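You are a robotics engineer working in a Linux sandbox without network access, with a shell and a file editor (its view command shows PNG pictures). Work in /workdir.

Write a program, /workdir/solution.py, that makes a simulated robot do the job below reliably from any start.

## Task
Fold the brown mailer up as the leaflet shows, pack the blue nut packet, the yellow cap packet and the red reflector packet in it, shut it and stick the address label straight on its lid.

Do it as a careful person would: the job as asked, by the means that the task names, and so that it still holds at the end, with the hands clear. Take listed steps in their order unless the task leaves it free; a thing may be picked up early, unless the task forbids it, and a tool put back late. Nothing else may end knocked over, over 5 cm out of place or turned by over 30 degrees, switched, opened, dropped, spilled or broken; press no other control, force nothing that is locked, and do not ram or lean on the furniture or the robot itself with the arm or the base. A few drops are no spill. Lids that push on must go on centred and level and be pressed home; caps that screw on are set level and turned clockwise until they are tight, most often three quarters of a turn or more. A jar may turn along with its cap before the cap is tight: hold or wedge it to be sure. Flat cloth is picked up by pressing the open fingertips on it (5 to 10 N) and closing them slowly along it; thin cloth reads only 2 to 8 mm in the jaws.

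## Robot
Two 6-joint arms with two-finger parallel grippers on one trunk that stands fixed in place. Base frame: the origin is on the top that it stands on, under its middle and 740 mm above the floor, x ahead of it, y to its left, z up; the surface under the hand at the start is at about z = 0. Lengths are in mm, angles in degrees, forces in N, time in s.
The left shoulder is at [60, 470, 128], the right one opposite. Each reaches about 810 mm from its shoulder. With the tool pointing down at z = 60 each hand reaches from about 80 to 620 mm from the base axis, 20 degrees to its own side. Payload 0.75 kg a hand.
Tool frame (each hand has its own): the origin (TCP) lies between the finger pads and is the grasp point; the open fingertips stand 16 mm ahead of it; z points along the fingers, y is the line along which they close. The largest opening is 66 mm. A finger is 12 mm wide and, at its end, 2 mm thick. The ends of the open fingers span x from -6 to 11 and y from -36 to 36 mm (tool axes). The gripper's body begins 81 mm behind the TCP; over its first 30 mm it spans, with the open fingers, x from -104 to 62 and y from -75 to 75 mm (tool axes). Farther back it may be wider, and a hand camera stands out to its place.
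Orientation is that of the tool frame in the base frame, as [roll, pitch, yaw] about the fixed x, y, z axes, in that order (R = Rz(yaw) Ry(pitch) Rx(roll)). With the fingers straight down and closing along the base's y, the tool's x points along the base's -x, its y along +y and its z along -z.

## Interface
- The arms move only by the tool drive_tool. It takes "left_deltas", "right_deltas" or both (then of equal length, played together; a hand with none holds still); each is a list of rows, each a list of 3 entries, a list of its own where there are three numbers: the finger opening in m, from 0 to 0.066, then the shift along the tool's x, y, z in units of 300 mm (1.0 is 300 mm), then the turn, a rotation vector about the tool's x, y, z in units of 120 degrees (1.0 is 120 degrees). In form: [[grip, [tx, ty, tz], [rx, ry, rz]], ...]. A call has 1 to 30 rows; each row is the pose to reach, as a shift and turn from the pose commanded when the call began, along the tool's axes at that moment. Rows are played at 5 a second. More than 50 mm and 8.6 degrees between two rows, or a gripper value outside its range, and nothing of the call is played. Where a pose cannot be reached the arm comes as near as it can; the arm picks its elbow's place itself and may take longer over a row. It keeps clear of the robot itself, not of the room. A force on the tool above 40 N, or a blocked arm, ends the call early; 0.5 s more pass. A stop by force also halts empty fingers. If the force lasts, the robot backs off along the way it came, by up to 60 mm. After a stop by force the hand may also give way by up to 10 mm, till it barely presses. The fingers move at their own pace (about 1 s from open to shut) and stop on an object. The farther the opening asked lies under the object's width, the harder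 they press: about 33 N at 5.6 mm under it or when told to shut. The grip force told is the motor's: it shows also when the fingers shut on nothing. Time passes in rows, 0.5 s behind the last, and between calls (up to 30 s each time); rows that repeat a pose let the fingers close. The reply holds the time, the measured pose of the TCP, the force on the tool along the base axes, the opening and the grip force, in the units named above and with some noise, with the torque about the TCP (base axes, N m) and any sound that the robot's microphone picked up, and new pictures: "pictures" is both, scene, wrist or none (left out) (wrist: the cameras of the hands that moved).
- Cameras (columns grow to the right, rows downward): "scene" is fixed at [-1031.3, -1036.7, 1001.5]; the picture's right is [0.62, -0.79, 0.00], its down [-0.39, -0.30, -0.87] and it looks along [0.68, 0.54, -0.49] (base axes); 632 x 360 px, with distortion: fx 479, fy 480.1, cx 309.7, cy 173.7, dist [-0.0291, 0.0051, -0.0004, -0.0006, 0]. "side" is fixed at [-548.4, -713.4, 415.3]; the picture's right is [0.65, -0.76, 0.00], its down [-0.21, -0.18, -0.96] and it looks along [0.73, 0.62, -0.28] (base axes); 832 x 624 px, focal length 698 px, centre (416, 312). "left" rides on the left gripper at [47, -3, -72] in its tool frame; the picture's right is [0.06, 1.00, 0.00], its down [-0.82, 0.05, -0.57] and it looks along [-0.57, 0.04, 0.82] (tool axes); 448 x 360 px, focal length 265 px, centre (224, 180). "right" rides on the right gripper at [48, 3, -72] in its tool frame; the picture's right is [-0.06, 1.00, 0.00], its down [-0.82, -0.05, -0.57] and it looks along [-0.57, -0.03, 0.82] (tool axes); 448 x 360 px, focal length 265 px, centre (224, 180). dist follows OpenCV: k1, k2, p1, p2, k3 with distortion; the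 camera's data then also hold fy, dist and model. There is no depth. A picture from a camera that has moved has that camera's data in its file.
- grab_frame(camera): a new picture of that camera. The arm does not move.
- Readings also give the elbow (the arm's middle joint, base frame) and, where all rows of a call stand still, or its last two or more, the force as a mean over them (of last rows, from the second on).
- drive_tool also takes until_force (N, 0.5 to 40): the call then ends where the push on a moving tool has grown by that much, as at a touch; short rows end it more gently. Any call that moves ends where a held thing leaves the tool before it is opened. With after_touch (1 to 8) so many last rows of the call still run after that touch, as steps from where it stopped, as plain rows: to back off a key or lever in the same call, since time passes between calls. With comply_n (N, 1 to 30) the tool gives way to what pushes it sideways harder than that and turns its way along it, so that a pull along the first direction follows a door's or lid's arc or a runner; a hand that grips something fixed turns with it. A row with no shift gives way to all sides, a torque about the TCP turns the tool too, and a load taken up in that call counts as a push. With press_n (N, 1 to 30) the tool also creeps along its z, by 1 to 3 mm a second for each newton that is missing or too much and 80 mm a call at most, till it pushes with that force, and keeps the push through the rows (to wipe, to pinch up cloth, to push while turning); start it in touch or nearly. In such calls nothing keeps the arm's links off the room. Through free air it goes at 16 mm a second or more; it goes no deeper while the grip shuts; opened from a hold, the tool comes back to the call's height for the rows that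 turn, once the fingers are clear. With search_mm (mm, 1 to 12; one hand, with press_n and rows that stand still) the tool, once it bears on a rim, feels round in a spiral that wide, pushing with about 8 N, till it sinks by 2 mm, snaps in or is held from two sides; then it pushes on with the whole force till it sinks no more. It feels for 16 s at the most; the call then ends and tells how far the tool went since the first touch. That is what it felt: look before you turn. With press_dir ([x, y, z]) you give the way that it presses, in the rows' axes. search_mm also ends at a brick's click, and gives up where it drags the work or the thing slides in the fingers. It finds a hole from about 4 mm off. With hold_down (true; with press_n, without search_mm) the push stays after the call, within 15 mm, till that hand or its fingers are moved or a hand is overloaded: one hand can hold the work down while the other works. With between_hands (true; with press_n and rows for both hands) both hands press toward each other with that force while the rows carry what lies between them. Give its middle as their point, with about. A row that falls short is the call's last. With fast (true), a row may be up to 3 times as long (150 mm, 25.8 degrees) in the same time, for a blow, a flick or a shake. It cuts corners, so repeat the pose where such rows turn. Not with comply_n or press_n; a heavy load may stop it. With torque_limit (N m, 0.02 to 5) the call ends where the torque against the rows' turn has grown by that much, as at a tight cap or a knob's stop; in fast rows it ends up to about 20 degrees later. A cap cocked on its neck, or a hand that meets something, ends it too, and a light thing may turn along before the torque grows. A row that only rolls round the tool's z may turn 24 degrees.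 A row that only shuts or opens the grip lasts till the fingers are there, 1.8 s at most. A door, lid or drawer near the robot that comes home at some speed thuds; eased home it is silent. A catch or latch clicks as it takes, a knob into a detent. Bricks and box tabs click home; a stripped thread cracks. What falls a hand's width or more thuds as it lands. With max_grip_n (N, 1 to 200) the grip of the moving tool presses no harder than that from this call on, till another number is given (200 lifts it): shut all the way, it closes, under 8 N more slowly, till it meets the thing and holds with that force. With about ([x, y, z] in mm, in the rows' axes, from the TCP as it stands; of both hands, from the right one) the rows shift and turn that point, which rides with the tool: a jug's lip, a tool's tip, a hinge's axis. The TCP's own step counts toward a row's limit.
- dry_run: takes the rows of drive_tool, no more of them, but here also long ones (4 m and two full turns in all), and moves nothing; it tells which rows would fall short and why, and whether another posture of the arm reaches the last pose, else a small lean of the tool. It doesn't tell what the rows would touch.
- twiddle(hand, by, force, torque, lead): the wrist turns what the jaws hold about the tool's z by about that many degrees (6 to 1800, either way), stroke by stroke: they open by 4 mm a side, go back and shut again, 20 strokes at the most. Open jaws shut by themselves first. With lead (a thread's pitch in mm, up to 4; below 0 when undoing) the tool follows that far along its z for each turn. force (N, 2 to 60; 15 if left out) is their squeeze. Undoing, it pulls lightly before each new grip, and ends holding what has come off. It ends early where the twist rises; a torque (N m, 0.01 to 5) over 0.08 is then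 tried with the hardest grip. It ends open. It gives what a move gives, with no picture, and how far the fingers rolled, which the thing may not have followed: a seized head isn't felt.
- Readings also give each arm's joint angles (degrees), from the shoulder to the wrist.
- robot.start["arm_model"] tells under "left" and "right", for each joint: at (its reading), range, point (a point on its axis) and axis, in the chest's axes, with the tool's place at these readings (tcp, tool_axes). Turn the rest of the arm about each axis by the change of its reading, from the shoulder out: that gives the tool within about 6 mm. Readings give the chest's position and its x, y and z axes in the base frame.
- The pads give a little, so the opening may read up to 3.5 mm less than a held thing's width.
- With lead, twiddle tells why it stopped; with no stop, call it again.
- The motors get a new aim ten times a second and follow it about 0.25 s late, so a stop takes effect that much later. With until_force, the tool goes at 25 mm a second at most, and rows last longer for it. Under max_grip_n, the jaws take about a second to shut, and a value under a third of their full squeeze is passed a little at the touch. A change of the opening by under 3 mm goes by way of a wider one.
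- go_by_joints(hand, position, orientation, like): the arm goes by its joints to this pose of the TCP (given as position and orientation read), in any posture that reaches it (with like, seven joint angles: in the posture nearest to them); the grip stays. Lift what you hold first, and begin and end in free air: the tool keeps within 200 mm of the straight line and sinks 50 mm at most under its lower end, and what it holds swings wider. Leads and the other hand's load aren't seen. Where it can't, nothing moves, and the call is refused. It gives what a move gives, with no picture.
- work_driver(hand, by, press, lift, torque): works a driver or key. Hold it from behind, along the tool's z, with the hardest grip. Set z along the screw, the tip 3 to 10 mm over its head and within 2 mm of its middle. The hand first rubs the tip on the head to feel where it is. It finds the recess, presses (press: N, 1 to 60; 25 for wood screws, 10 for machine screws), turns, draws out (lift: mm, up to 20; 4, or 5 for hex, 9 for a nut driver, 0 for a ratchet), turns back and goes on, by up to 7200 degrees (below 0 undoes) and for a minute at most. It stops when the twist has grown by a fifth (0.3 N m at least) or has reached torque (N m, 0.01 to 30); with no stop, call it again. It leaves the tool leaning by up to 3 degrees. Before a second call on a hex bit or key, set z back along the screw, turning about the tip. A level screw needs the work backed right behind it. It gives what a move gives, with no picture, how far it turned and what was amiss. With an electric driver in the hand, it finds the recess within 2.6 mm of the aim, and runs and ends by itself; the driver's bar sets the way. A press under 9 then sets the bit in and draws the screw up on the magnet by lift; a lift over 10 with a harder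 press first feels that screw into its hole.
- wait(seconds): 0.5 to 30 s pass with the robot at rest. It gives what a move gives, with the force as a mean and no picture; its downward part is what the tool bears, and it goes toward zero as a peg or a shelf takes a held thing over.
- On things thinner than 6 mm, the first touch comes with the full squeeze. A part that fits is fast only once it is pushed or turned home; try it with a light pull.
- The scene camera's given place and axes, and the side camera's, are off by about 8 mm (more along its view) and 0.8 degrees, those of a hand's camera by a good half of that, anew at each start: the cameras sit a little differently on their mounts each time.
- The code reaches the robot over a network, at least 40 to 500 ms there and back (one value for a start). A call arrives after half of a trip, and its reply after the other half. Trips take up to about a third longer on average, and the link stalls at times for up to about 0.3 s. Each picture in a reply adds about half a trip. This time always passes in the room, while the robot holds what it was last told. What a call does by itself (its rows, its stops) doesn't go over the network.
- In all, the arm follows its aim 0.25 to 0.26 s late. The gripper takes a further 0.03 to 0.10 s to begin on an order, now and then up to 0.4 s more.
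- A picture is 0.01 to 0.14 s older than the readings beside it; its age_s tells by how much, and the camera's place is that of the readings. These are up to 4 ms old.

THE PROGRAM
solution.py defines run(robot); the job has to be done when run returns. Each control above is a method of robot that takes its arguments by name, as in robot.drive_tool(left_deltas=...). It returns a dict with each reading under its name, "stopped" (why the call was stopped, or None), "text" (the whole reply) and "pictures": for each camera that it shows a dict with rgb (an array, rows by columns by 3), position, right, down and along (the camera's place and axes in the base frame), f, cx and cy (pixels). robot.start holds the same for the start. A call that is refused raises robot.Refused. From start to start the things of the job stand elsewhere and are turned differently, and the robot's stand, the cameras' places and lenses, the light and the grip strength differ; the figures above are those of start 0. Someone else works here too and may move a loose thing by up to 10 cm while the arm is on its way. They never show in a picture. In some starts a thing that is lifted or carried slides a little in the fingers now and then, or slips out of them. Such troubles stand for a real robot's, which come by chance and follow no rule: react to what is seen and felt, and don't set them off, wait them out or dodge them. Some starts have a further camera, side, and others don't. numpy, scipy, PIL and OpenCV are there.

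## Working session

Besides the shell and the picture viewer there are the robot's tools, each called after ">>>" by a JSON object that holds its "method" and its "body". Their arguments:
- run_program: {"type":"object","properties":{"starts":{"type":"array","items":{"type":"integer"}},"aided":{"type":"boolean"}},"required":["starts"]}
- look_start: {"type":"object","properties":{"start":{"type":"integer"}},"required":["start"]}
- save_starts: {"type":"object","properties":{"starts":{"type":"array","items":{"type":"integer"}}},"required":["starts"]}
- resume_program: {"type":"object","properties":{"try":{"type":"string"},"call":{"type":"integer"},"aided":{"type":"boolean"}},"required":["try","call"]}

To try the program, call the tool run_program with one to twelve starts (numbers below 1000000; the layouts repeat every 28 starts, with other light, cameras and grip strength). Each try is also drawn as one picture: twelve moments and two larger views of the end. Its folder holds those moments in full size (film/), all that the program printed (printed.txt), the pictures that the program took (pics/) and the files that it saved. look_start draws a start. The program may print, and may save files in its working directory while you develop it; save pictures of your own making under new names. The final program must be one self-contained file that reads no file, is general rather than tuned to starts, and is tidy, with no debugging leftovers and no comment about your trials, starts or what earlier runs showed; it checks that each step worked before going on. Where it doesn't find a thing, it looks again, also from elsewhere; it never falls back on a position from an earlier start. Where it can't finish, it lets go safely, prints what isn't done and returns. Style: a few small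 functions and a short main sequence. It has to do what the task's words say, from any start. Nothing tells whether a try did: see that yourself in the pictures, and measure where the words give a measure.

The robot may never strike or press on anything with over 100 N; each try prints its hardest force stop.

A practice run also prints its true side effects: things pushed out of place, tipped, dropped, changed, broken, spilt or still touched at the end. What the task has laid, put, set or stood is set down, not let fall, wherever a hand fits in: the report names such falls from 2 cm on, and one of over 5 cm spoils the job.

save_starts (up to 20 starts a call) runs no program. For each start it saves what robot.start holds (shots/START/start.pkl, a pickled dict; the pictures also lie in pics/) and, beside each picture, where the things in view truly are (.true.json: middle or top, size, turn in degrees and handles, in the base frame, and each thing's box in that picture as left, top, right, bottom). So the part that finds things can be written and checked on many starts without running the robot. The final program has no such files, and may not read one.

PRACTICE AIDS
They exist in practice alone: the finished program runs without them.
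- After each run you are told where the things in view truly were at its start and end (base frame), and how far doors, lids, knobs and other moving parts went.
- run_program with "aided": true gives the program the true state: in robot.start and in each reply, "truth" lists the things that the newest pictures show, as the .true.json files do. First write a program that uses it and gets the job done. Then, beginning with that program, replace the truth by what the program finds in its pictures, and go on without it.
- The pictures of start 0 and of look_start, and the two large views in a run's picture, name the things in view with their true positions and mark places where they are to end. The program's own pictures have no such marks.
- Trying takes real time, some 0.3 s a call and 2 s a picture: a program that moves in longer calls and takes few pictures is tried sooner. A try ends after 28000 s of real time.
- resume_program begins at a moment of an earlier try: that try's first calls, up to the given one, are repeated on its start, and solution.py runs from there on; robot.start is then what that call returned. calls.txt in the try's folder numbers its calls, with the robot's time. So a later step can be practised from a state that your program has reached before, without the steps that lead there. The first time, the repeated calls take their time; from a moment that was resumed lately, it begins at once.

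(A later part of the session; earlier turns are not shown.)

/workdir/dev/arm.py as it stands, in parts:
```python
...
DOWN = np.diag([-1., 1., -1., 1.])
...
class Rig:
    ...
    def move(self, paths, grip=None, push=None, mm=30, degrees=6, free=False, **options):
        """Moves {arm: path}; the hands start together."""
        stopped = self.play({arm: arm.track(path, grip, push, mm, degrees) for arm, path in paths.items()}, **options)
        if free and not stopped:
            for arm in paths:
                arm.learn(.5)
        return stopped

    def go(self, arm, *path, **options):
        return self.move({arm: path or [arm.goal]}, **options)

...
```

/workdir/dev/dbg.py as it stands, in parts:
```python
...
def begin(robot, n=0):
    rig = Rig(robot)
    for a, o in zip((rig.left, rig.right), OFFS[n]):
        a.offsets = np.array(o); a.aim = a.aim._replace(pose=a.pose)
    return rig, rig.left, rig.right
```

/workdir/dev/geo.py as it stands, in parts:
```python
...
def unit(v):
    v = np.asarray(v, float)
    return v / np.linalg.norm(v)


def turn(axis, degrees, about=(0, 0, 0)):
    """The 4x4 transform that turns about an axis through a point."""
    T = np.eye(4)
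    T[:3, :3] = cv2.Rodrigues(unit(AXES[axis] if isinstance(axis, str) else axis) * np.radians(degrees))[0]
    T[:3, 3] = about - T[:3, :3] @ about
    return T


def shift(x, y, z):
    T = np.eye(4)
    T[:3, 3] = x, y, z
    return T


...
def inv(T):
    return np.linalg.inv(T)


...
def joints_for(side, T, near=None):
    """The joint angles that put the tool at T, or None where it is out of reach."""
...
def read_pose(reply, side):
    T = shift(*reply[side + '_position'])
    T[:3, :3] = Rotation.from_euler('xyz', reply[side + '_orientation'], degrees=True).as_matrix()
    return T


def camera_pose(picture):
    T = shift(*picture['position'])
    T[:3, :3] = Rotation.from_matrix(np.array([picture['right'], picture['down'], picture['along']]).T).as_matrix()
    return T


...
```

```bash
cd /workdir; ls; ls dev runs; cat dev/mk.sh
```

```text
__pycache__
bundle.pkl
cal.pkl
dev
fing.pkl
parts.py
pics
runs
shots
solution.py
start0
tab.py
dev:
arm.py
bot0.py
box.py
bundle.py
dbg.py
e1.py
e2.py
e3.py
e4.py
fing.py
flat.py
geo.py
kin0.py
lib0.py
mk.sh
mont.py
rect.py
t.py

runs:
003_start0
004_start0
004_start1
004_start2
005_start0
006_start0
007_start0
008_start0
009_start0
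#!/bin/sh
cd /workdir; cat dev/geo.py dev/box.py dev/arm.py dev/dbg.py "$@" > solution.py; python3 -m py_compile solution.py
```

```bash
cd /workdir; cat dev/geo.py dev/box.py dev/arm.py dev/dbg.py dev/e4.py
```

```text
import re
from typing import NamedTuple

import cv2
import numpy as np
from scipy.optimize import least_squares
from scipy.spatial.transform import Rotation

# ---------------------------------------------------------------- geometry (mm, degrees)

AXES = {'x': (1., 0., 0.), 'y': (0., 1., 0.), 'z': (0., 0., 1.)}


def unit(v):
    v = np.asarray(v, float)
    return v / np.linalg.norm(v)


def turn(axis, degrees, about=(0, 0, 0)):
    """The 4x4 transform that turns about an axis through a point."""
    T = np.eye(4)
    T[:3, :3] = cv2.Rodrigues(unit(AXES[axis] if isinstance(axis, str) else axis) * np.radians(degrees))[0]
    T[:3, 3] = about - T[:3, :3] @ about
    return T


def shift(x, y, z):
    T = np.eye(4)
    T[:3, 3] = x, y, z
    return T


def twist(v):
    """The transform of three shifts and a rotation vector."""
    T = shift(*v[:3])
    T[:3, :3] = cv2.Rodrigues(np.radians(v[3:6]))[0]
    return T


def untwist(T):
    return np.r_[T[:3, 3], np.degrees(Rotation.from_matrix(T[:3, :3]).as_rotvec())]


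def inv(T):
    return np.linalg.inv(T)


def apply(T, points):
    return np.asarray(points, float) @ T[:3, :3].T + T[:3, 3]


def planar(x, y, yaw):
    return shift(x, y, 0) @ turn('z', yaw)


def blend(A, B, share):
    T = A @ twist(np.r_[0, 0, 0, untwist(inv(A) @ B)[3:] * share])
    T[:3, 3] = A[:3, 3] + (B[:3, 3] - A[:3, 3]) * share
    return T


# ---------------------------------------------------------------- the arms

SHOULDER = {'left': (60, 470, 127.9), 'right': (60, -470, 127.9)}
UPPER_ARM, ELBOW_OFFSET, FOREARM, HAND = 300., 59.55, 300., 199.75
JOINT_LOW = np.array([-175, -104, 2, -175, -105, -175])
JOINT_HIGH = np.array([175, 70, 178, 175, 126, 175])


def links(side, q):
    """The frames of the six joints and, last, of the tool."""
    steps = (shift(*SHOULDER[side]) @ turn('z', q[0]), turn('y', q[1]),
             shift(ELBOW_OFFSET, 0, UPPER_ARM) @ turn('y', q[2]), turn('z', q[3]),
             shift(0, 0, FOREARM) @ turn('y', q[4]), turn('z', q[5]), shift(0, 0, HAND))
    frames = [steps[0]]
    for step in steps[1:]:
        frames.append(frames[-1] @ step)
    return frames


def forward(side, q):
    return links(side, q)[-1]


def joints_for(side, T, near=None):
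    """The joint angles that put the tool at T, or None where it is out of reach."""
    w = T[:3, 3] - HAND * T[:3, 2] - SHOULDER[side]
    upper, dist = np.hypot(UPPER_ARM, ELBOW_OFFSET), np.linalg.norm(w)
    cos = (dist ** 2 - upper ** 2 - FOREARM ** 2) / (2 * upper * FOREARM)
    if abs(cos) >= 1:
        return None
    bend, slant = np.arccos(cos), np.arctan2(ELBOW_OFFSET, UPPER_ARM)
    lean = np.arctan2(np.hypot(w[0], w[1]), w[2]) - np.arctan2(FOREARM * np.sin(bend), upper + FOREARM * cos)
    q = np.degrees([np.arctan2(w[1], w[0]), lean - slant, bend + slant])
    M = (turn('z', q[0]) @ turn('y', q[1] + q[2]))[:3, :3].T @ T[:3, :3]
    a, b, c = np.degrees([np.arctan2(M[1, 2], M[0, 2]), np.arccos(np.clip(M[2, 2], -1, 1)),
                          np.arctan2(M[2, 1], -M[2, 0])])
    options = [np.r_[q, a, b, c], np.r_[q, a % 360 - 180, -b, c % 360 - 180]]
    q = options[0] if near is None else min(options, key=lambda o: np.abs(o - near).sum())
    return q if np.all(q > JOINT_LOW) and np.all(q < JOINT_HIGH) else None


def read_joints(reply, side):
    q = np.delete(reply[side + '_joint angles'], 2)
    return q * (-1, 1, 1, -1, 1, -1) if side == 'left' else q


def read_pose(reply, side):
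    T = shift(*reply[side + '_position'])
    T[:3, :3] = Rotation.from_euler('xyz', reply[side + '_orientation'], degrees=True).as_matrix()
    return T


def camera_pose(picture):
    T = shift(*picture['position'])
    T[:3, :3] = Rotation.from_matrix(np.array([picture['right'], picture['down'], picture['along']]).T).as_matrix()
    return T


def project(picture, points):
    """Pixels of points given in the camera's frame."""
    return points[..., :2] / np.maximum(points[..., 2:], 1.) * picture['f'] + (picture['cx'] - .5, picture['cy'] - .5)


def rays(picture, pixels):
    xy = (np.asarray(pixels, float) - (picture['cx'] - .5, picture['cy'] - .5)) / picture['f']
    return np.concatenate([xy, np.ones_like(xy[..., :1])], -1)


# ---------------------------------------------------------------- the mailer
# Its frame lies on the table under the middle of the base; x runs to the lid, y to the left.

CARD = 3.


def mirrored(half):
    return half + [(x, -y) for x, y in reversed(half)]


def build_panels():
    """name: (parent, a point of its crease, the crease's axis, outline on the flat blank)."""
    ear = [(58.5, 94.7), (58.5, 143), (62, 147), (97, 147), (110.5, 123), (112.5, 94.7)]
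    notch = [(-115.5, 10), (-111, 9), (-107, 5.5), (-105.5, 0.1)]
    panels = {
        'base': (None, None, None, mirrored([(-56.5, 98), (56.5, 98)])),
        'front': ('base', (-56.5, 0), (0, 1, 0), mirrored(notch[::-1] + [(-115.5, 94.7), (-56.5, 94.7)])),
        'back': ('base', (56.5, 0), (0, -1, 0), mirrored([(56.5, 94.7), (115.5, 94.7)])),
        'lid': ('back', (115.5, 0), (0, -1, 0), mirrored([(115.5, 87), (225, 87)])),
        'tuck': ('lid', (225, 0), (0, -1, 0), mirrored([(225, 83), (257, 83), (267, 80.3), (274.3, 73), (277, 63)]))}
    for s, sign in (('left', 1), ('right', -1)):
        for name, parent, crease, outline in (
                ('front ear', 'front', 94.7, [(-x, y) for x, y in ear[::-1]]),
                ('back ear', 'back', 94.7, ear),
                ('wing', 'lid', 87, [(116.5, 87), (120, 103), (130, 116), (145, 128), (165, 137), (200, 137), (218, 87)]),
                ('outer', 'base', 98, [(-56.5, 98), (-56.5, 157), (56.5, 157), (56.5, 98)]),
                ('top', s + ' outer', 157, [(-53, 157), (-53, 163.7), (53, 163.7), (53, 157)]),
                ('inner', s + ' top', 163.7, [(-53, 163.7), (-49.5, 221), (49.5, 221), (53, 163.7)])):
            panels[s + ' ' + name] = (parent, (0, sign * crease), (sign, 0, 0), [(x, sign * y) for x, y in outline[::sign]])
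    return panels


PANELS = build_panels()


def panel_frames(angles):
    """For each panel, the transform from the flat blank to its folded place."""
    frames = {'base': np.eye(4)}
    for name, (parent, point, axis, _) in PANELS.items():
        if parent:
            frames[name] = frames[parent] @ turn(axis, angles.get(name, 0), np.r_[point, CARD / 2])
    return frames


# ---------------------------------------------------------------- moving the arms

SIDES = ('left', 'right')
DOWN = np.diag([-1., 1., -1., 1.])
TIP = np.array([3.4, 0, 16.3])          # the middle of the shut fingertips, in the tool frame
OPEN = 66.
JOINT_AXES = (2, 1, 1, 2, 1, 2)
STIFFNESS = np.array([200., 340, 320, 60, 120, 40])     # N m a radian


class Trouble(Exception):
    """A step has not worked."""


def droop_and_drag(side, q):
    """How far each joint sags under the arm's weight, and how far friction lets it trail its command."""
    frames = links(side, q)
    out = frames[0][:3, 0]
    weights = ((7.8, frames[1], (20, 0, 200)), (3.1, frames[2], (0, 0, 100)), (4., frames[3], (0, 0, 250)),
               (10., frames[5], (-18, 0, 93)))
    shoulder, elbow = (sum(w * (apply(F, c) - frames[j][:3, 3]) @ out for w, F, c in weights[j - 1:]) / 1000
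                       for j in (1, 2))
    return np.array([0, .09 * shoulder, .11 * elbow, 0, 0, 0]), np.array([.18, .1 + .063 * abs(shoulder), .47, .2, .26, .2])


class Aim(NamedTuple):
    """What a hand is to do: its true pose, its opening and the force (N, base axes) that its fingertips exert."""
    pose: np.ndarray
    grip: float
    push: np.ndarray


class Arm:
    """One arm. Its poses are where the tool truly is: the readings, corrected by the joints' offsets."""

    def __init__(self, side, reply):
        self.side, self.offsets = side, np.zeros(6)
        self.read(reply)
        self.command, self.way = read_pose(reply, side), np.zeros(6)
        self.aim = Aim(self.pose, min(self.gap, OPEN), np.zeros(3))

    def read(self, reply):
        q = read_joints(reply, self.side)
        fine = joints_for(self.side, read_pose(reply, self.side), q)
        self.q = fine if fine is not None and np.abs(fine - q).max() < .5 else q
        self.gap, self.force = reply[self.side + '_finger_gap'], np.array(reply[self.side + '_contact_force'])

    @property
    def pose(self):
        return forward(self.side, self.q + self.offsets)

    @property
    def goal(self):
        return self.aim.pose

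    def joints(self, aim, near):
        """The joint readings that reach a pose, with what the joints yield under the push added."""
        q = joints_for(self.side, aim.pose, near)
        if q is None:
            raise Trouble(f'the {self.side} hand cannot reach {aim.pose[:3, 3].round()}')
        tip = apply(aim.pose, TIP)
        torques = [np.cross(tip - F[:3, 3], aim.push) @ F[:3, k] for F, k in zip(links(self.side, q), JOINT_AXES)]
        return q - self.offsets + np.degrees(np.array(torques) / 1000 / STIFFNESS)

    def commands(self, aims):
        """For each aim, the command that brings the soft arm there, and the way its joints last moved."""
        q, way, out = self.joints(self.aim, self.q), self.way, []
        for aim in aims:
            last, q = q, self.joints(aim, q)
            way = np.clip(way + (q - last) / .2, -1, 1)
            droop, drag = droop_and_drag(self.side, q)
            out.append((forward(self.side, q - droop + drag * way), way))
        return out

    def learn(self, share):
        """In free air: take what is left between aim and reading into the idea of the command."""
        droop, drag = droop_and_drag(self.side, self.q)
        self.command = blend(self.command, forward(self.side, self.q - droop + drag * self.way), share)

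    def track(self, path, grip=None, push=None, mm=30, degrees=6):
        """Rows along a path of poses; a pose may come as (pose, push) or (pose, push, grip)."""
        start, rows = self.aim._replace(grip=self.aim.grip if grip is None else grip), []
        for point in path:
            T, force, gap = (*point, None)[:3] if isinstance(point, tuple) else (point, push, None)
            end = Aim(T, start.grip if gap is None else gap, start.push if force is None else np.array(force, float))
            way = untwist(inv(start.pose) @ T)
            n = int(np.ceil(max(1, np.linalg.norm(way[:3]) / mm, np.linalg.norm(way[3:]) / degrees,
                                np.linalg.norm(end.push - start.push) / 4)))
            rows += [Aim(blend(start.pose, T, i / n), end.grip, start.push + (end.push - start.push) * i / n)
                     for i in range(1, n + 1)]
            start = end
        return rows


class Rig:
    def __init__(self, robot):
        self.robot, self.reply = robot, robot.start
        self.arms = {side: Arm(side, robot.start) for side in SIDES}
        self.left, self.right = self.arms.values()

    def take(self, reply):
        self.reply = reply
        for arm in self.arms.values():
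            arm.read(reply)
        return reply

    def play(self, tracks, pictures='none', **options):
        """Plays {arm: aims}, one row each. Returns why it was stopped, if it was."""
        count = max(map(len, tracks.values()))
        for first in range(0, count, 30):
            rows, plans = {}, {}
            for arm, track in tracks.items():
                aims = (track + track[-1:] * count)[first:min(first + 30, count)]
                plans[arm] = aims, arm.commands(aims)
                moves = [untwist(inv(arm.command) @ C) for C, _ in plans[arm][1]]
                rows[arm.side + '_deltas'] = [[aim.grip / 1000, (m[:3] / 300).tolist(), (m[3:] / 120).tolist()]
                                              for aim, m in zip(aims, moves)]
            last = first + 30 >= count
            stopped = self.take(self.robot.drive_tool(pictures=pictures if last else 'none', **rows, **options))['stopped']
            for arm, (aims, commands) in plans.items():
                if stopped:
                    self.after_stop(arm, aims, commands, stopped)
                else:
                    arm.aim, (arm.command, arm.way) = aims[-1], commands[-1]
            if stopped:
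                print(stopped)
                return stopped
        return None

    def after_stop(self, arm, aims, commands, why):
        found = re.search(r'row (\d+)', why)
        row = min(int(found.group(1)), len(aims)) - 1 if found else len(aims) - 1
        here, end = read_pose(self.reply, arm.side), commands[row][0]
        begin = commands[row - 1][0] if row else arm.command
        line = end[:3, 3] - begin[:3, 3]
        share = np.clip((here[:3, 3] - begin[:3, 3]) @ line / max(line @ line, 1e-6), -2, 1)
        arm.command = blend(begin, end, share) if "row's line" in why else here
        arm.aim, arm.way = Aim(arm.pose, aims[row].grip, np.zeros(3)), commands[row][1]

    def move(self, paths, grip=None, push=None, mm=30, degrees=6, free=False, **options):
        """Moves {arm: path}; the hands start together."""
        stopped = self.play({arm: arm.track(path, grip, push, mm, degrees) for arm, path in paths.items()}, **options)
        if free and not stopped:
            for arm in paths:
                arm.learn(.5)
        return stopped

    def go(self, arm, *path, **options):
        return self.move({arm: path or [arm.goal]}, **options)

    def wait(self, seconds):
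        self.take(self.robot.wait(seconds=seconds))


import pickle
np.set_printoptions(precision=1, suppress=True, linewidth=170)
OFFS = {0: ([0.35, -0.49, 0.27, -1.12, -0.09, 0.21], [0.65, 0.1, -0.46, -1.65, 0.35, -1.88])}
def truth(rig):
    return {t['name'].replace('brown mailer ', '').replace('brown mailer', 'base').replace(' wall', '').replace('lid wing', 'wing').replace(' flap', ''): t for t in rig.reply['truth']}
def true_box(rig):
    m = truth(rig)['base']; return planar(m['centre'][0], m['centre'][1], m['yaw'] + 90)
def angles(rig):
    return {k: t['now'] for k, t in truth(rig).items() if 'now' in t}
def show(rig, tag, *arms):
    B = true_box(rig); s = f"{tag} t={rig.reply['clock']} box={B[:2, 3]},{truth(rig)['base']['yaw'] + 90},tilt{truth(rig)['base']['tilt']}"
    for a in arms:
        s += f" {a.side[0].upper()} tip={min((apply(inv(B) @ a.pose, TIP + (0, k * a.gap / 2, 0)) for k in (1, -1)), key=lambda p: p[2])} err={a.pose[:3, 3] - a.goal[:3, 3]} F={a.force} g={a.gap}"
    print(s, ' '.join(f"{k.replace('left ', 'L').replace('right ', 'R').replace(' ', '')}={v:.0f}" for k, v in sorted(angles(rig).items()) if abs(v) > 1.5))
def hand(point, heading, tilt, finger=0., roll=0):
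    """Tool pose: the tip of a finger (y offset) at point; the fingers lean toward heading and close along it."""
    return shift(*point) @ turn('z', heading - 90) @ turn('x', tilt) @ turn('z', roll) @ DOWN @ shift(*-(TIP + (0, finger, 0)))
def begin(robot, n=0):
    rig = Rig(robot)
    for a, o in zip((rig.left, rig.right), OFFS[n]):
        a.offsets = np.array(o); a.aim = a.aim._replace(pose=a.pose)
    return rig, rig.left, rig.right
def run(robot):
    rig, L, R = begin(robot)
    B = true_box(rig)
    hold = lambda z: B @ hand((180, -40, z), 90, 35, roll=90)
    scoop = lambda y, z, tilt=6, g=66: B @ hand((182, y, z), -90, tilt, finger=g/2, roll=180)
    rig.move({L: [shift(250, 300, 220) @ DOWN, scoop(142, 60)], R: [shift(300, -150, 250) @ DOWN, hold(60)]}, free=True)
    rig.move({L: [scoop(142, 15)], R: [hold(20)]}, mm=10, free=True, pictures='wrist'); show(rig, 'near', L, R)
    rig.go(R, hold(6), (hold(6), (0, 0, -15)), mm=4); show(rig, 'hold', R)
    for z in (5, 3, 2, 1, 0, -1, -2):
        rig.go(L, scoop(142, z), mm=4); show(rig, 'touch', L)
        if L.force[2] > 4: break
    for g in (56, 50):
        rig.go(L, grip=g); show(rig, 'close', L)
    rig.go(L, push=(0, -5, 0), pictures='wrist'); show(rig, 'push', L, R)
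    def arc(a, r, off=0):
        a = np.radians(a); return 87 + r * np.cos(a) + off * np.sin(a), 1.5 + r * np.sin(a) - off * np.cos(a)
    for a in (10, 20, 35, 50, 60):
        path = [(scoop(*arc(b, 50), 6, 50), B[:3, :3] @ (0, -4 * np.cos(np.radians(b)), 0)) for b in (a - 5, a)]
        rig.go(L, *path, mm=3); show(rig, f'lift{a}', L)
    rig.go(L, (scoop(*arc(50, 65), 20, 50), (0, 0, 0)), grip=66, mm=10); show(rig, 'rel', L)
    rig.wait(3); show(rig, 'wait')
    last = 20
    for top in (90, 110, 130, 150, 170):
        rig.go(L, scoop(*arc(last, 60, 3), 35), scoop(*arc(last, 42, 3), 35), mm=10)
        rig.go(L, *[scoop(*arc(b, 42, 2), 35 if b < 100 else 35 - (b - 100) * 1.) for b in range(last, top + 1, 10)], mm=8); show(rig, f'fold{top}', L)
        last = top - 60
        rig.go(L, *[scoop(*arc(b, 42, 2), 35 if b < 100 else 35 - (b - 100) * 1.) for b in range(top, last - 1, -10)], mm=10); show(rig, f'rel', L)
        rig.wait(4); show(rig, 'wait')
    rig.go(L, pictures='wrist')
    for i in range(3): rig.wait(25); show(rig, 'wait')
```

View /workdir/start0/pics/000_scene.png

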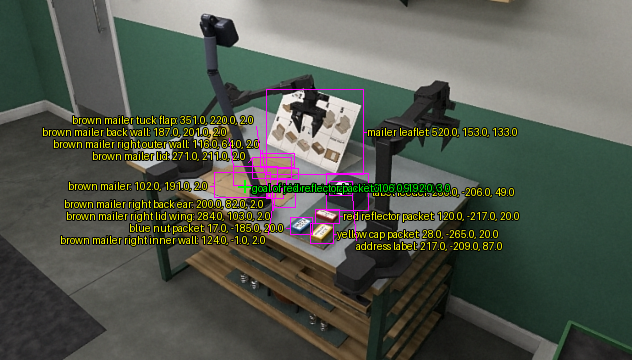

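View /workdir/start0/pics/000_side.png

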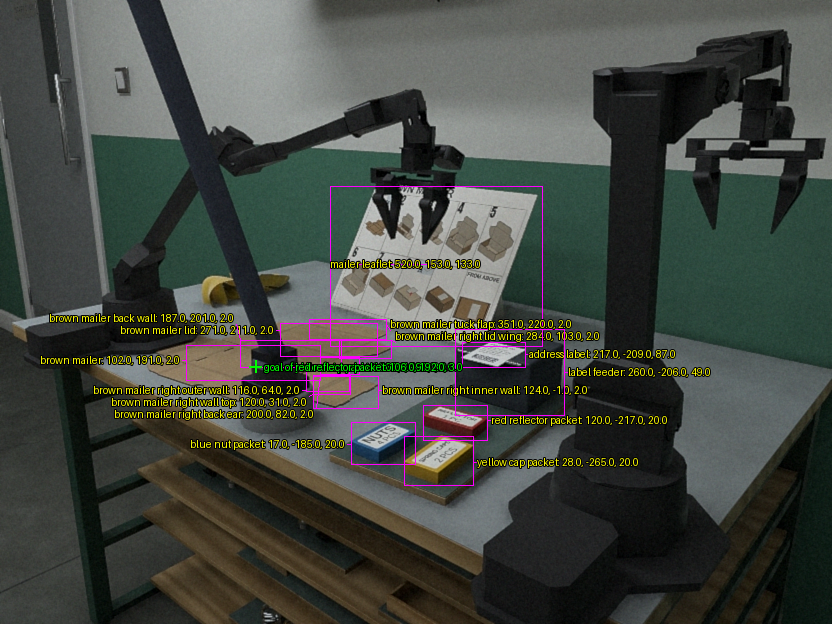

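```bash
cd /workdir; ls pics runs/008_start0 runs/008_start0/* | head -80; cat runs/008_start0/printed.txt | cut -c1-250; python3 - <<'E'
import json
for t in json.load(open('start0/pics/000_side.true.json')) if __import__('os').path.exists('start0/pics/000_side.true.json') else json.load(open('shots/0/pics/000_side.true.json')):
    print(t)
E
```

```text
runs/008_start0/calls.txt
runs/008_start0/film.png
runs/008_start0/printed.txt
runs/008_start0/solution.py

pics:
m.png
m2.png

runs/008_start0:
calls.txt
film
film.png
pics
printed.txt
solution.py

runs/008_start0/film:
00_0s.png
01_7s.png
02_7s.png
03_13s.png
04_18s.png
05_24s.png
06_24s.png
07_30s.png
08_40s.png
09_46s.png
10_46s.png
11_46s.png

runs/008_start0/pics:
000_left.json
000_left.png
000_right.json
000_right.png
000_scene.json
000_scene.png
000_side.json
000_side.png
003_left.json
003_left.png
003_right.json
003_right.png
014_left.json
014_left.png
018_left.json
018_left.png
021_left.json
021_left.png
024_left.json
024_left.png
near t=8.5 box=[102. 191.],7.0,tilt0 L tip=[182.3 141.5  15.8] err=[ 0.5 -0.1  1.3] F=[-0.1 -0.3  1.5] g=66.0 R tip=[147.8 -38.6  19.5] err=[ 0.5  1.7 -0.2] F=[1.5 0.7 1.3] g=66.0 
hold t=11.3 box=[101. 191.],7.0,tilt0 R tip=[149.  -40.3   6.3] err=[ 1.  -0.   0.4] F=[-0.4  1.7 15.6] g=66.0 
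touch t=12.8 box=[101. 190.],7.0,tilt0 L tip=[183.6 143.4   5.8] err=[0.5 0.6 0.8] F=[1.1 1.1 2.2] g=66.0 
touch t=13.9 box=[101. 190.],7.0,tilt0 L tip=[183.  143.6   3.7] err=[-0.2  0.8  0.8] F=[ 0.9 -0.5  1.7] g=66.0 
touch t=15.0 box=[101. 190.],7.0,tilt0 L tip=[183.  143.6   3.2] err=[-0.2  0.8  1.3] F=[ 0.  -0.7  2.1] g=66.0 
touch t=16.1 box=[101. 190.],7.0,tilt0 L tip=[183.  143.3   1.8] err=[-0.2  0.4  0.9] F=[0.  0.4 2. ] g=66.0 
touch t=17.1 box=[101. 190.],7.0,tilt0 L tip=[183.2 143.4   0.9] err=[0.1 0.5 1. ] F=[-0.1 -0.1  6.4] g=66.0 
close t=18.4 box=[101. 190.],7.0,tilt0 L tip=[183.5 141.9   0.9] err=[0.2 3.7 0.3] F=[-1.2  5.4  9.1] g=56.6 
close t=19.6 box=[101. 190.],7.0,tilt0 L tip=[181.9 137.5   1.3] err=[-1.4  2.5  0.3] F=[0.3 1.2 3.7] g=49.7 
push t=20.9 box=[101. 190.],7.0,tilt0 L tip=[182.4 135.8   1.2] err=[-0.6  0.6  0.4] F=[-4.1  5.5  0.9] g=50.4 R tip=[149.1 -39.6   6.2] err=[ 0.9 -0.2  0.4] F=[ 2.1  1.7 18.8] g=66.0 
y134 t=22.1 box=[101. 190.],7.0,tilt0 L tip=[182.3 135.5   2.7] err=[-0.8  0.3 -0.3] F=[-0.4  3.8 -3.6] g=50.4 Lwing=2
y134 t=23.5 box=[101. 190.],7.0,tilt0 L tip=[182.3 135.5   5.7] err=[-0.5  0.3 -1.3] F=[-2.2  4.1 -4.2] g=50.4 Lwing=5
y132 t=24.8 box=[101. 190.],7.0,tilt0 L tip=[182.3 134.9  10.3] err=[-0.7  1.7 -1.9] F=[-1.   5.8 -3.4] g=50.4 Lwing=10
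y125 t=26.6 box=[102. 191.],7.0,tilt0 L tip=[182.1 131.5  18.9] err=[-0.3  5.7 -1.4] F=[2.4 5.9 0.4] g=50.9 Lwing=21
y112 t=28.5 box=[104. 189.],6.0,tilt0 L tip=[180.6 133.1  21.8] err=[ 1.1 14.  -4.5] F=[-3.  17.9  6. ] g=52.3 Lwing=24
y100 t=30.2 box=[109. 185.],6.0,tilt0 L tip=[181.  129.2  27.8] err=[ 5.1 18.1 -2.1] F=[-4.9 25.3 13.6] g=52.3 Lwing=32
y85 t=32.5 box=[117. 177.],6.0,tilt0 L tip=[181.3 128.6  28.5] err=[11.7 24.5 -1.2] F=[-8.5 30.3 16.7] g=52.6 Lwing=33
off t=34.1 box=[117. 176.],7.0,tilt0 L tip=[168.  136.   25.8] err=[-0.8 -0.8  0.6] F=[ 2.2 -1.6 -1.5] g=49.7 Lwing=14
wait t=40.1 box=[117. 176.],7.0,tilt0 Lwing=14
wait t=46.0 box=[117. 176.],7.0,tilt0 Lwing=14
time_s
things
```

```bash
cd /workdir; python3 - <<'E'
import json,glob
seen={}
for f in sorted(glob.glob('shots/0/pics/*.true.json')):
    for t in json.load(open(f))['things']:
        seen[t['name']]=t
for k,t in seen.items():
    t=dict(t); t.pop('box',None); print(json.dumps(t)[:330])
E
ls runs/003_start0/pics | head -40
```

```text
{"name": "brown mailer", "centre": [102.0, 191.0, 2.0], "size": [196.0, 113.0, 3.0], "yaw": -83.0, "tilt": 0, "foot_top_z": [0.0, 3.0]}
{"name": "blue nut packet", "centre": [17.0, -185.0, 20.0], "size": [70.0, 45.0, 16.0], "yaw": 3.0, "tilt": 0, "foot_top_z": [12.0, 28.0]}
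{"name": "brown mailer inside", "top": [106.0, 192.0, 3.0], "size": [152.0, 86.0], "yaw": -83.0}
{"name": "yellow cap packet", "centre": [28.0, -265.0, 20.0], "size": [80.0, 46.0, 16.0], "yaw": 7.0, "tilt": 0, "foot_top_z": [12.0, 28.0]}
{"name": "red reflector packet", "centre": [120.0, -217.0, 20.0], "size": [75.0, 40.0, 16.0], "yaw": -83.0, "tilt": 0, "foot_top_z": [12.0, 28.0]}
{"name": "address label", "centre": [217.0, -209.0, 87.0], "size": [56.0, 80.0, 0.0], "yaw": -85.0, "tilt": 0, "foot_top_z": [86.0, 88.0]}
{"name": "brown mailer right lid wing", "centre": [284.0, 103.0, 2.0], "handles": [[298.0, 84.0, 2.0]], "moves": "turns", "axis": [-0.99, -0.12, 0.0], "pivot": [279.0, 124.0, 2.0], "now": 0.0, "shut_open": [90.0, 0.0]}
{"name": "brown mailer right back ear", "centre": [200.0, 82.0, 2.0], "handles": [[198.0, 62.0, 2.0]], "moves": "turns", "axis": [-0.99, -0.12, 0.0], "pivot": [199.0, 107.0, 2.0], "now": 0.0, "shut_open": [90.0, 0.0]}
{"name": "brown mailer right inner wall", "centre": [124.0, -1.0, 2.0], "handles": [[126.0, -22.0, 2.0]], "moves": "turns", "axis": [-0.99, -0.12, 0.0], "pivot": [121.0, 28.0, 2.0], "now": 0.0, "shut_open": [90.0, 0.0]}
{"name": "label feeder", "centre": [260.0, -206.0, 49.0], "size": [120.0, 118.0, 75.0], "yaw": -85.0, "tilt": 0, "foot_top_z": [12.0, 87.0]}
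{"name": "brown mailer right wall top", "centre": [120.0, 31.0, 2.0], "moves": "turns", "axis": [-0.99, -0.12, 0.0], "pivot": [120.0, 35.0, 2.0], "now": 0.0, "shut_open": [90.0, 0.0]}
{"name": "brown mailer right outer wall", "centre": [116.0, 64.0, 2.0], "moves": "turns", "axis": [-0.99, -0.12, 0.0], "pivot": [113.0, 94.0, 2.0], "now": -0.0, "shut_open": [90.0, 0.0]}
{"name": "brown mailer lid", "centre": [271.0, 211.0, 2.0], "moves": "turns", "axis": [0.12, -0.99, 0.0], "pivot": [216.0, 205.0, 2.0], "now": -0.0, "shut_open": [90.0, 0.0]}
{"name": "mailer leaflet", "centre": [520.0, 153.0, 133.0], "size": [420.0, 193.0, 265.0], "yaw": -94.0, "tilt": 0, "foot_top_z": [0.0, 265.0]}
{"name": "brown mailer back wall", "centre": [187.0, 201.0, 2.0], "moves": "turns", "axis": [0.12, -0.99, 0.0], "pivot": [158.0, 198.0, 2.0], "now": -0.0, "shut_open": [90.0, 0.0]}
{"name": "brown mailer tuck flap", "centre": [351.0, 220.0, 2.0], "handles": [[369.0, 223.0, 2.0]], "moves": "turns", "axis": [0.12, -0.99, 0.0], "pivot": [325.0, 217.0, 2.0], "now": -0.0, "shut_open": [90.0, 0.0]}
000_left.json
000_left.png
000_right.json
000_right.png
000_scene.json
000_scene.png
000_side.json
000_side.png
001_left.json
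001_left.png
002_left.json
002_left.png
003_left.json
003_left.png
004_left.json
004_left.png
006_left.json
006_left.png
007_left.json
007_left.png
008_left.json
008_left.png
009_left.json
009_left.png
011_left.json
011_left.png
012_left.json
012_left.png
013_left.json
013_left.png
014_left.json
014_left.png
016_left.json
016_left.png
017_left.json
017_left.png
018_left.json
018_left.png
```

```bash
cd /workdir; cat runs/003_start0/solution.py | tail -40; cat dev/mont.py; cat dev/rect.py; python3 dev/mont.py 4 0.7 r runs/003_start0/pics/0{01,02,03,04,06,07,08,09,11,12,13,14,16,17,18}_left.png
```

```text
            p = p0 if p is None else np.array(p, float); R = R0 if R is None else R; g = g0 if g is None else g
            rv = Rot.from_matrix(R0.T @ R).as_rotvec()
            n = int(max(1, np.ceil(np.linalg.norm(p - p0) / step), np.ceil(np.degrees(np.linalg.norm(rv)) / turn)))
            for i in range(1, n + 1):
                out.append((p0 + (p - p0) * i / n, R0 @ Rot.from_rotvec(rv * i / n).as_matrix(), g))
            p0, R0, g0 = p, R, g
        return out
    def play(s, rows, pictures='none', **kw):
        n = max(len(v) for v in rows.values())
        for k in range(0, n, 30):
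            args = {}
            for h, v in rows.items():
                v = (v + [v[-1]] * n)[k:min(n, k + 30)]
                p0, R0 = s.cmd[h]
                args[h + '_deltas'] = [[g / 1000, list(map(float, R0.T @ (p - p0) / 300)), list(map(float, np.degrees(Rot.from_matrix(R0.T @ R).as_rotvec()) / 120))] for p, R, g in v]
                s.cmd[h] = v[-1][:2]; s.grip[h] = v[-1][2]
            s.last = s.r.drive_tool(pictures=pictures if k + 30 >= n else 'none', **args, **kw)
            s.log.append(strip(s.last))
            if s.last['stopped']:
                print('STOP', s.last['stopped']); break
        return s.last
    def go(s, h, p=None, R=None, g=None, step=40, turn=8, **kw):
        return s.play({h: s.rows(h, [(p, R, g)], step, turn)}, **kw)
    def save(s): pickle.dump(s.log, open('log.pkl', 'wb'))
def strip(d):
    return {k: v for k, v in d.items()}
def run(robot):
    b = Bot(robot)
    print([m for m in dir(robot) if not m.startswith('_')])
    print(robot.start.keys())
    R = rot('y', -25) @ DOWN
    r = b.go('left', [380, 60, 190], R, pictures='wrist'); print(r['text']); print(r.keys())
    for y, z, x in [(0,220,400),(80,220,400),(160,220,400),(240,220,400),(320,220,400),(320,120,350),(240,120,350),(160,120,350),(80,120,350),(0,120,350)]:
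        r = b.go('left', [x, y, z], R, pictures='wrist'); print(b.cmd['left'][0], r['left_position'], r['left_orientation'], r['left_contact_force'])
    R = rot('y', 35) @ DOWN
    for p in [(250,190,230),(120,190,230),(120,100,130),(250,120,130)]:
        r = b.go('left', p, R, pictures='wrist'); print(b.cmd['left'][0], r['left_position'], r['left_orientation'], r['left_contact_force'])
    print(r['text'])
    print(r['truth'])
    b.save()
import sys,glob
from PIL import Image, ImageDraw
def mont(files,out,cols=3,scale=1.0,rot=False):
    ims=[Image.open(f).convert('RGB') for f in files]
    if rot: ims=[m.rotate(180) for m in ims]
    w=int(max(m.width for m in ims)*scale);h=int(max(m.height for m in ims)*scale)
    W=Image.new('RGB',(w*cols,h*((len(ims)+cols-1)//cols)))
    for i,(m,f) in enumerate(zip(ims,files)):
        m=m.resize((int(m.width*scale),int(m.height*scale)),Image.LANCZOS)
        ImageDraw.Draw(m).text((3,3),f.split('/')[-1][:-4],fill=(255,255,0))
        W.paste(m,((i%cols)*w,(i//cols)*h))
    W.save(out)
if __name__=='__main__':
    a=sys.argv[1:]
    mont(a[3:],'/workdir/pics/m.png',int(a[0]),float(a[1]),a[2]=='r')
import numpy as np,cv2,json
from scipy.spatial.transform import Rotation as Rot
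P='runs/003_start0/pics/'
K=np.array([[264.7,0,224],[0,264.7,180],[0,0,1.]])
def uv(p,off): return [447.5-((p[0]-off[0]+.5)/2-.5)-.5+0.5, 359.5-((p[1]-off[1]+.5)/2-.5)-.5+0.5]
picks={'014':((0,0),[((553,224),(225,-87)),((254,242),(225,87)),((566,408),(115.5,-87)),((265,430),(115.5,87)),((587,509),(56.5,-98)),((259,531),(56.5,98)),((694,503),(56.5,-157)),((601,705),(-56.5,-98))]),
'016':((896,0),[((1477,181),(115.5,-87)),((1177,204),(115.5,87)),((1499,282),(56.5,-98)),((1172,306),(56.5,98)),((1513,479),(-56.5,-98)),((1187,505),(-56.5,98)),((1163,17),(225,87))]),
'017':((0,720),[((430,805),(115.5,-87)),((461,951),(56.5,-98)),((479,1237),(-56.5,-98)),((613,942),(56.5,-157)),((629,1226),(-56.5,-157)),((17,1267),(-56.5,98))]),
'018':((896,720),[((1328,864),(225,-87)),((1345,1131),(115.5,-87)),((1374,1273),(56.5,-98)),((1524,1265),(56.5,-157)),((912,1157),(115.5,87)),((905,1303),(56.5,98))])}
out=[]
for n,(off,pp) in picks.items():
    im=cv2.imread(P+n+'_left.png'); c=json.load(open(P+n+'_left.json'))
    I=np.array([uv(a,off) for a,b in pp]); O=np.array([[*b,3] for a,b in pp],float)
    ok,rv,tv=cv2.solvePnP(O,I,K,None,flags=cv2.SOLVEPNP_ITERATIVE)
    pr=cv2.projectPoints(O,rv,tv,K,None)[0][:,0]; print(n,np.abs(pr-I).max())
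    R=cv2.Rodrigues(rv)[0]; C=-R.T@tv[:,0]
    a=np.radians(7); M=np.array([[np.cos(a),-np.sin(a),0],[np.sin(a),np.cos(a),0],[0,0,1]])
    Cw=M@C+[102,191,0]; Rw=M@R.T; Rn=np.array([c['right'],c['down'],c['along']]).T
    print(' cam true-read',(Cw-c['position']).round(1),np.degrees(Rot.from_matrix(Rw@Rn.T).as_rotvec()).round(2))
    s=3
    X,Y=np.meshgrid(290-np.arange(420*s)/s,10-np.arange(250*s)/s,indexing='ij')
    q=(np.stack([X,Y,X*0+3],-1)@R.T+tv[:,0])@K.T
    r=cv2.remap(im,(q[...,0]/q[...,2]-.5+.5).astype('f4'),(q[...,1]/q[...,2]).astype('f4'),cv2.INTER_CUBIC)
    out.append(r)
good=lambda r:(r.max(2)>70)
A=np.where(good(out[3])[...,None],out[3],out[0]);B=np.where(good(out[2])[...,None],out[2],out[1])
W=np.hstack([A,B])
for k in (0,750):
  for x in range(-120,290,20):
    cv2.line(W,(k,(290-x)*3),(k+749,(290-x)*3),(255,0,0),1) if x%20==0 else 0
    cv2.putText(W,str(x),(k,(290-x)*3-2),0,.45,(0,0,255),1)
  for y in range(0,-240,-20):
    cv2.line(W,(k+(10-y)*3,0),(k+(10-y)*3,1259),(255,0,0),1); cv2.putText(W,str(-y),(k+(10-y)*3+2,12),0,.45,(0,0,255),1)
W=cv2.addWeighted(W,.5,np.hstack([A,B]),.5,0)
cv2.imwrite('pics/m.png',W)
```

View /workdir/pics/m.png

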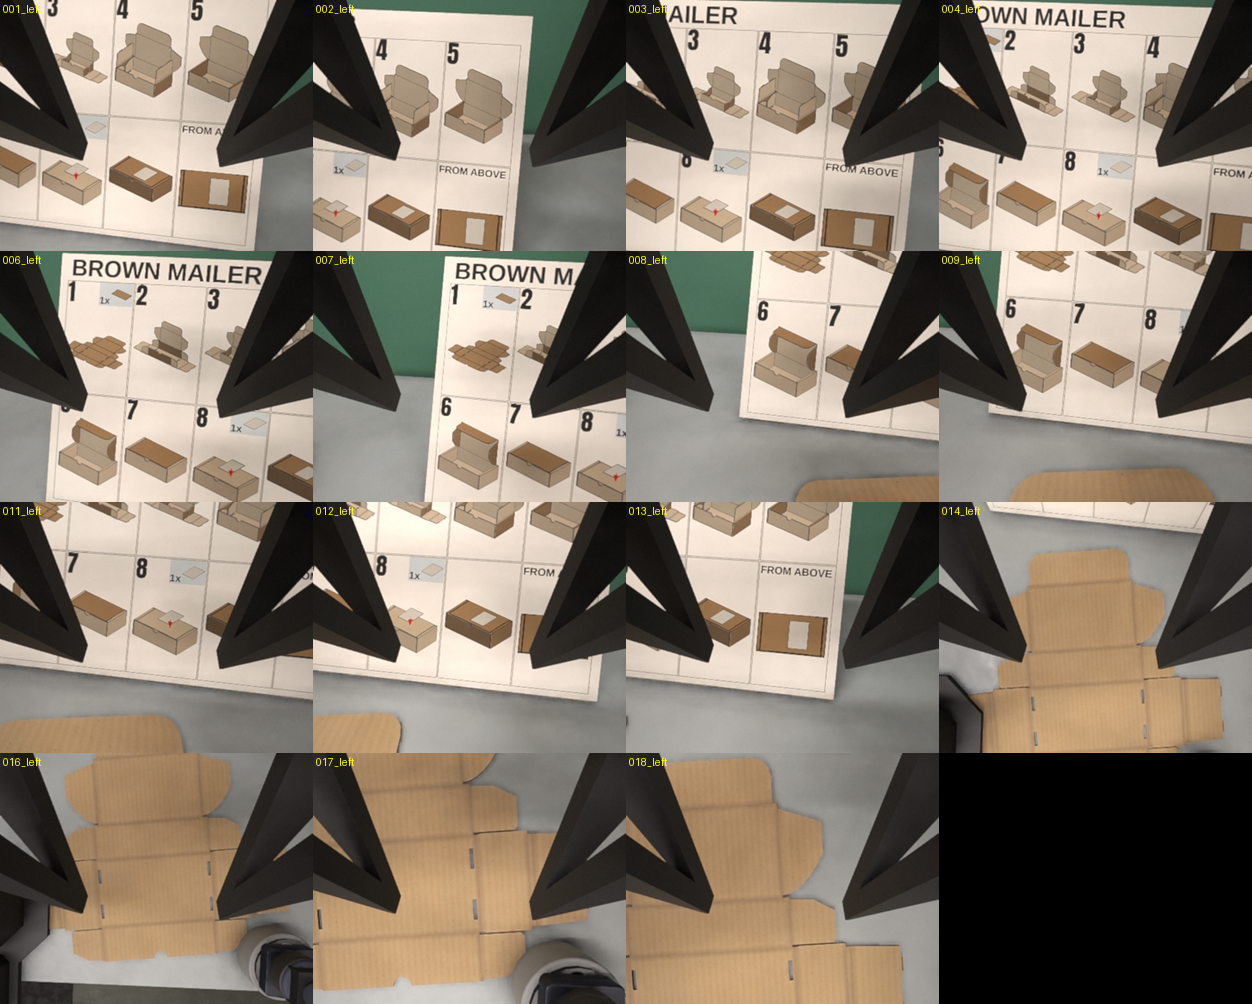

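```bash
cd /workdir; cat > dev/e5.py <<'E'
def look_at(eye, target, up, mount):
    z = unit(np.array(target, float) - eye); x = unit(np.cross(z, up)); C = shift(*eye); C[:3, :3] = np.array([x, np.cross(z, x), z]).T
    return C @ inv(mount)
def run(robot):
    rig, L, R = begin(robot)
    mount = inv(read_pose(robot.start, 'right')) @ camera_pose(robot.start['pictures']['right'])
    out = []
    view = look_at(np.array([230., -150, 300]), (230, 150, 200), (0, 0, -1), mount)
    print(view, joints_for('right', view))
    rig.move({L: [shift(230, 150, 130) @ DOWN], R: [shift(300, -300, 250) @ DOWN, view]}, free=True)
    for yaw, g in ((0, 66), (-90, 66), (-90, 0), (-180, 0), (-135, 0)):
        rig.move({L: [shift(230, 150, 130) @ turn('z', -yaw) @ DOWN] * 6, R: [view]}, grip=g if 0 else None, free=True)
        rig.go(L, *[L.goal] * 6, grip=g)
        rig.go(R, pictures='wrist')
        out.append((rig.reply['pictures']['right'], L.pose, R.pose @ mount, L.gap))
    pickle.dump(out, open('hand.pkl', 'wb'))
E
dev/mk.sh dev/e5.py
```

```text
(no output)
```

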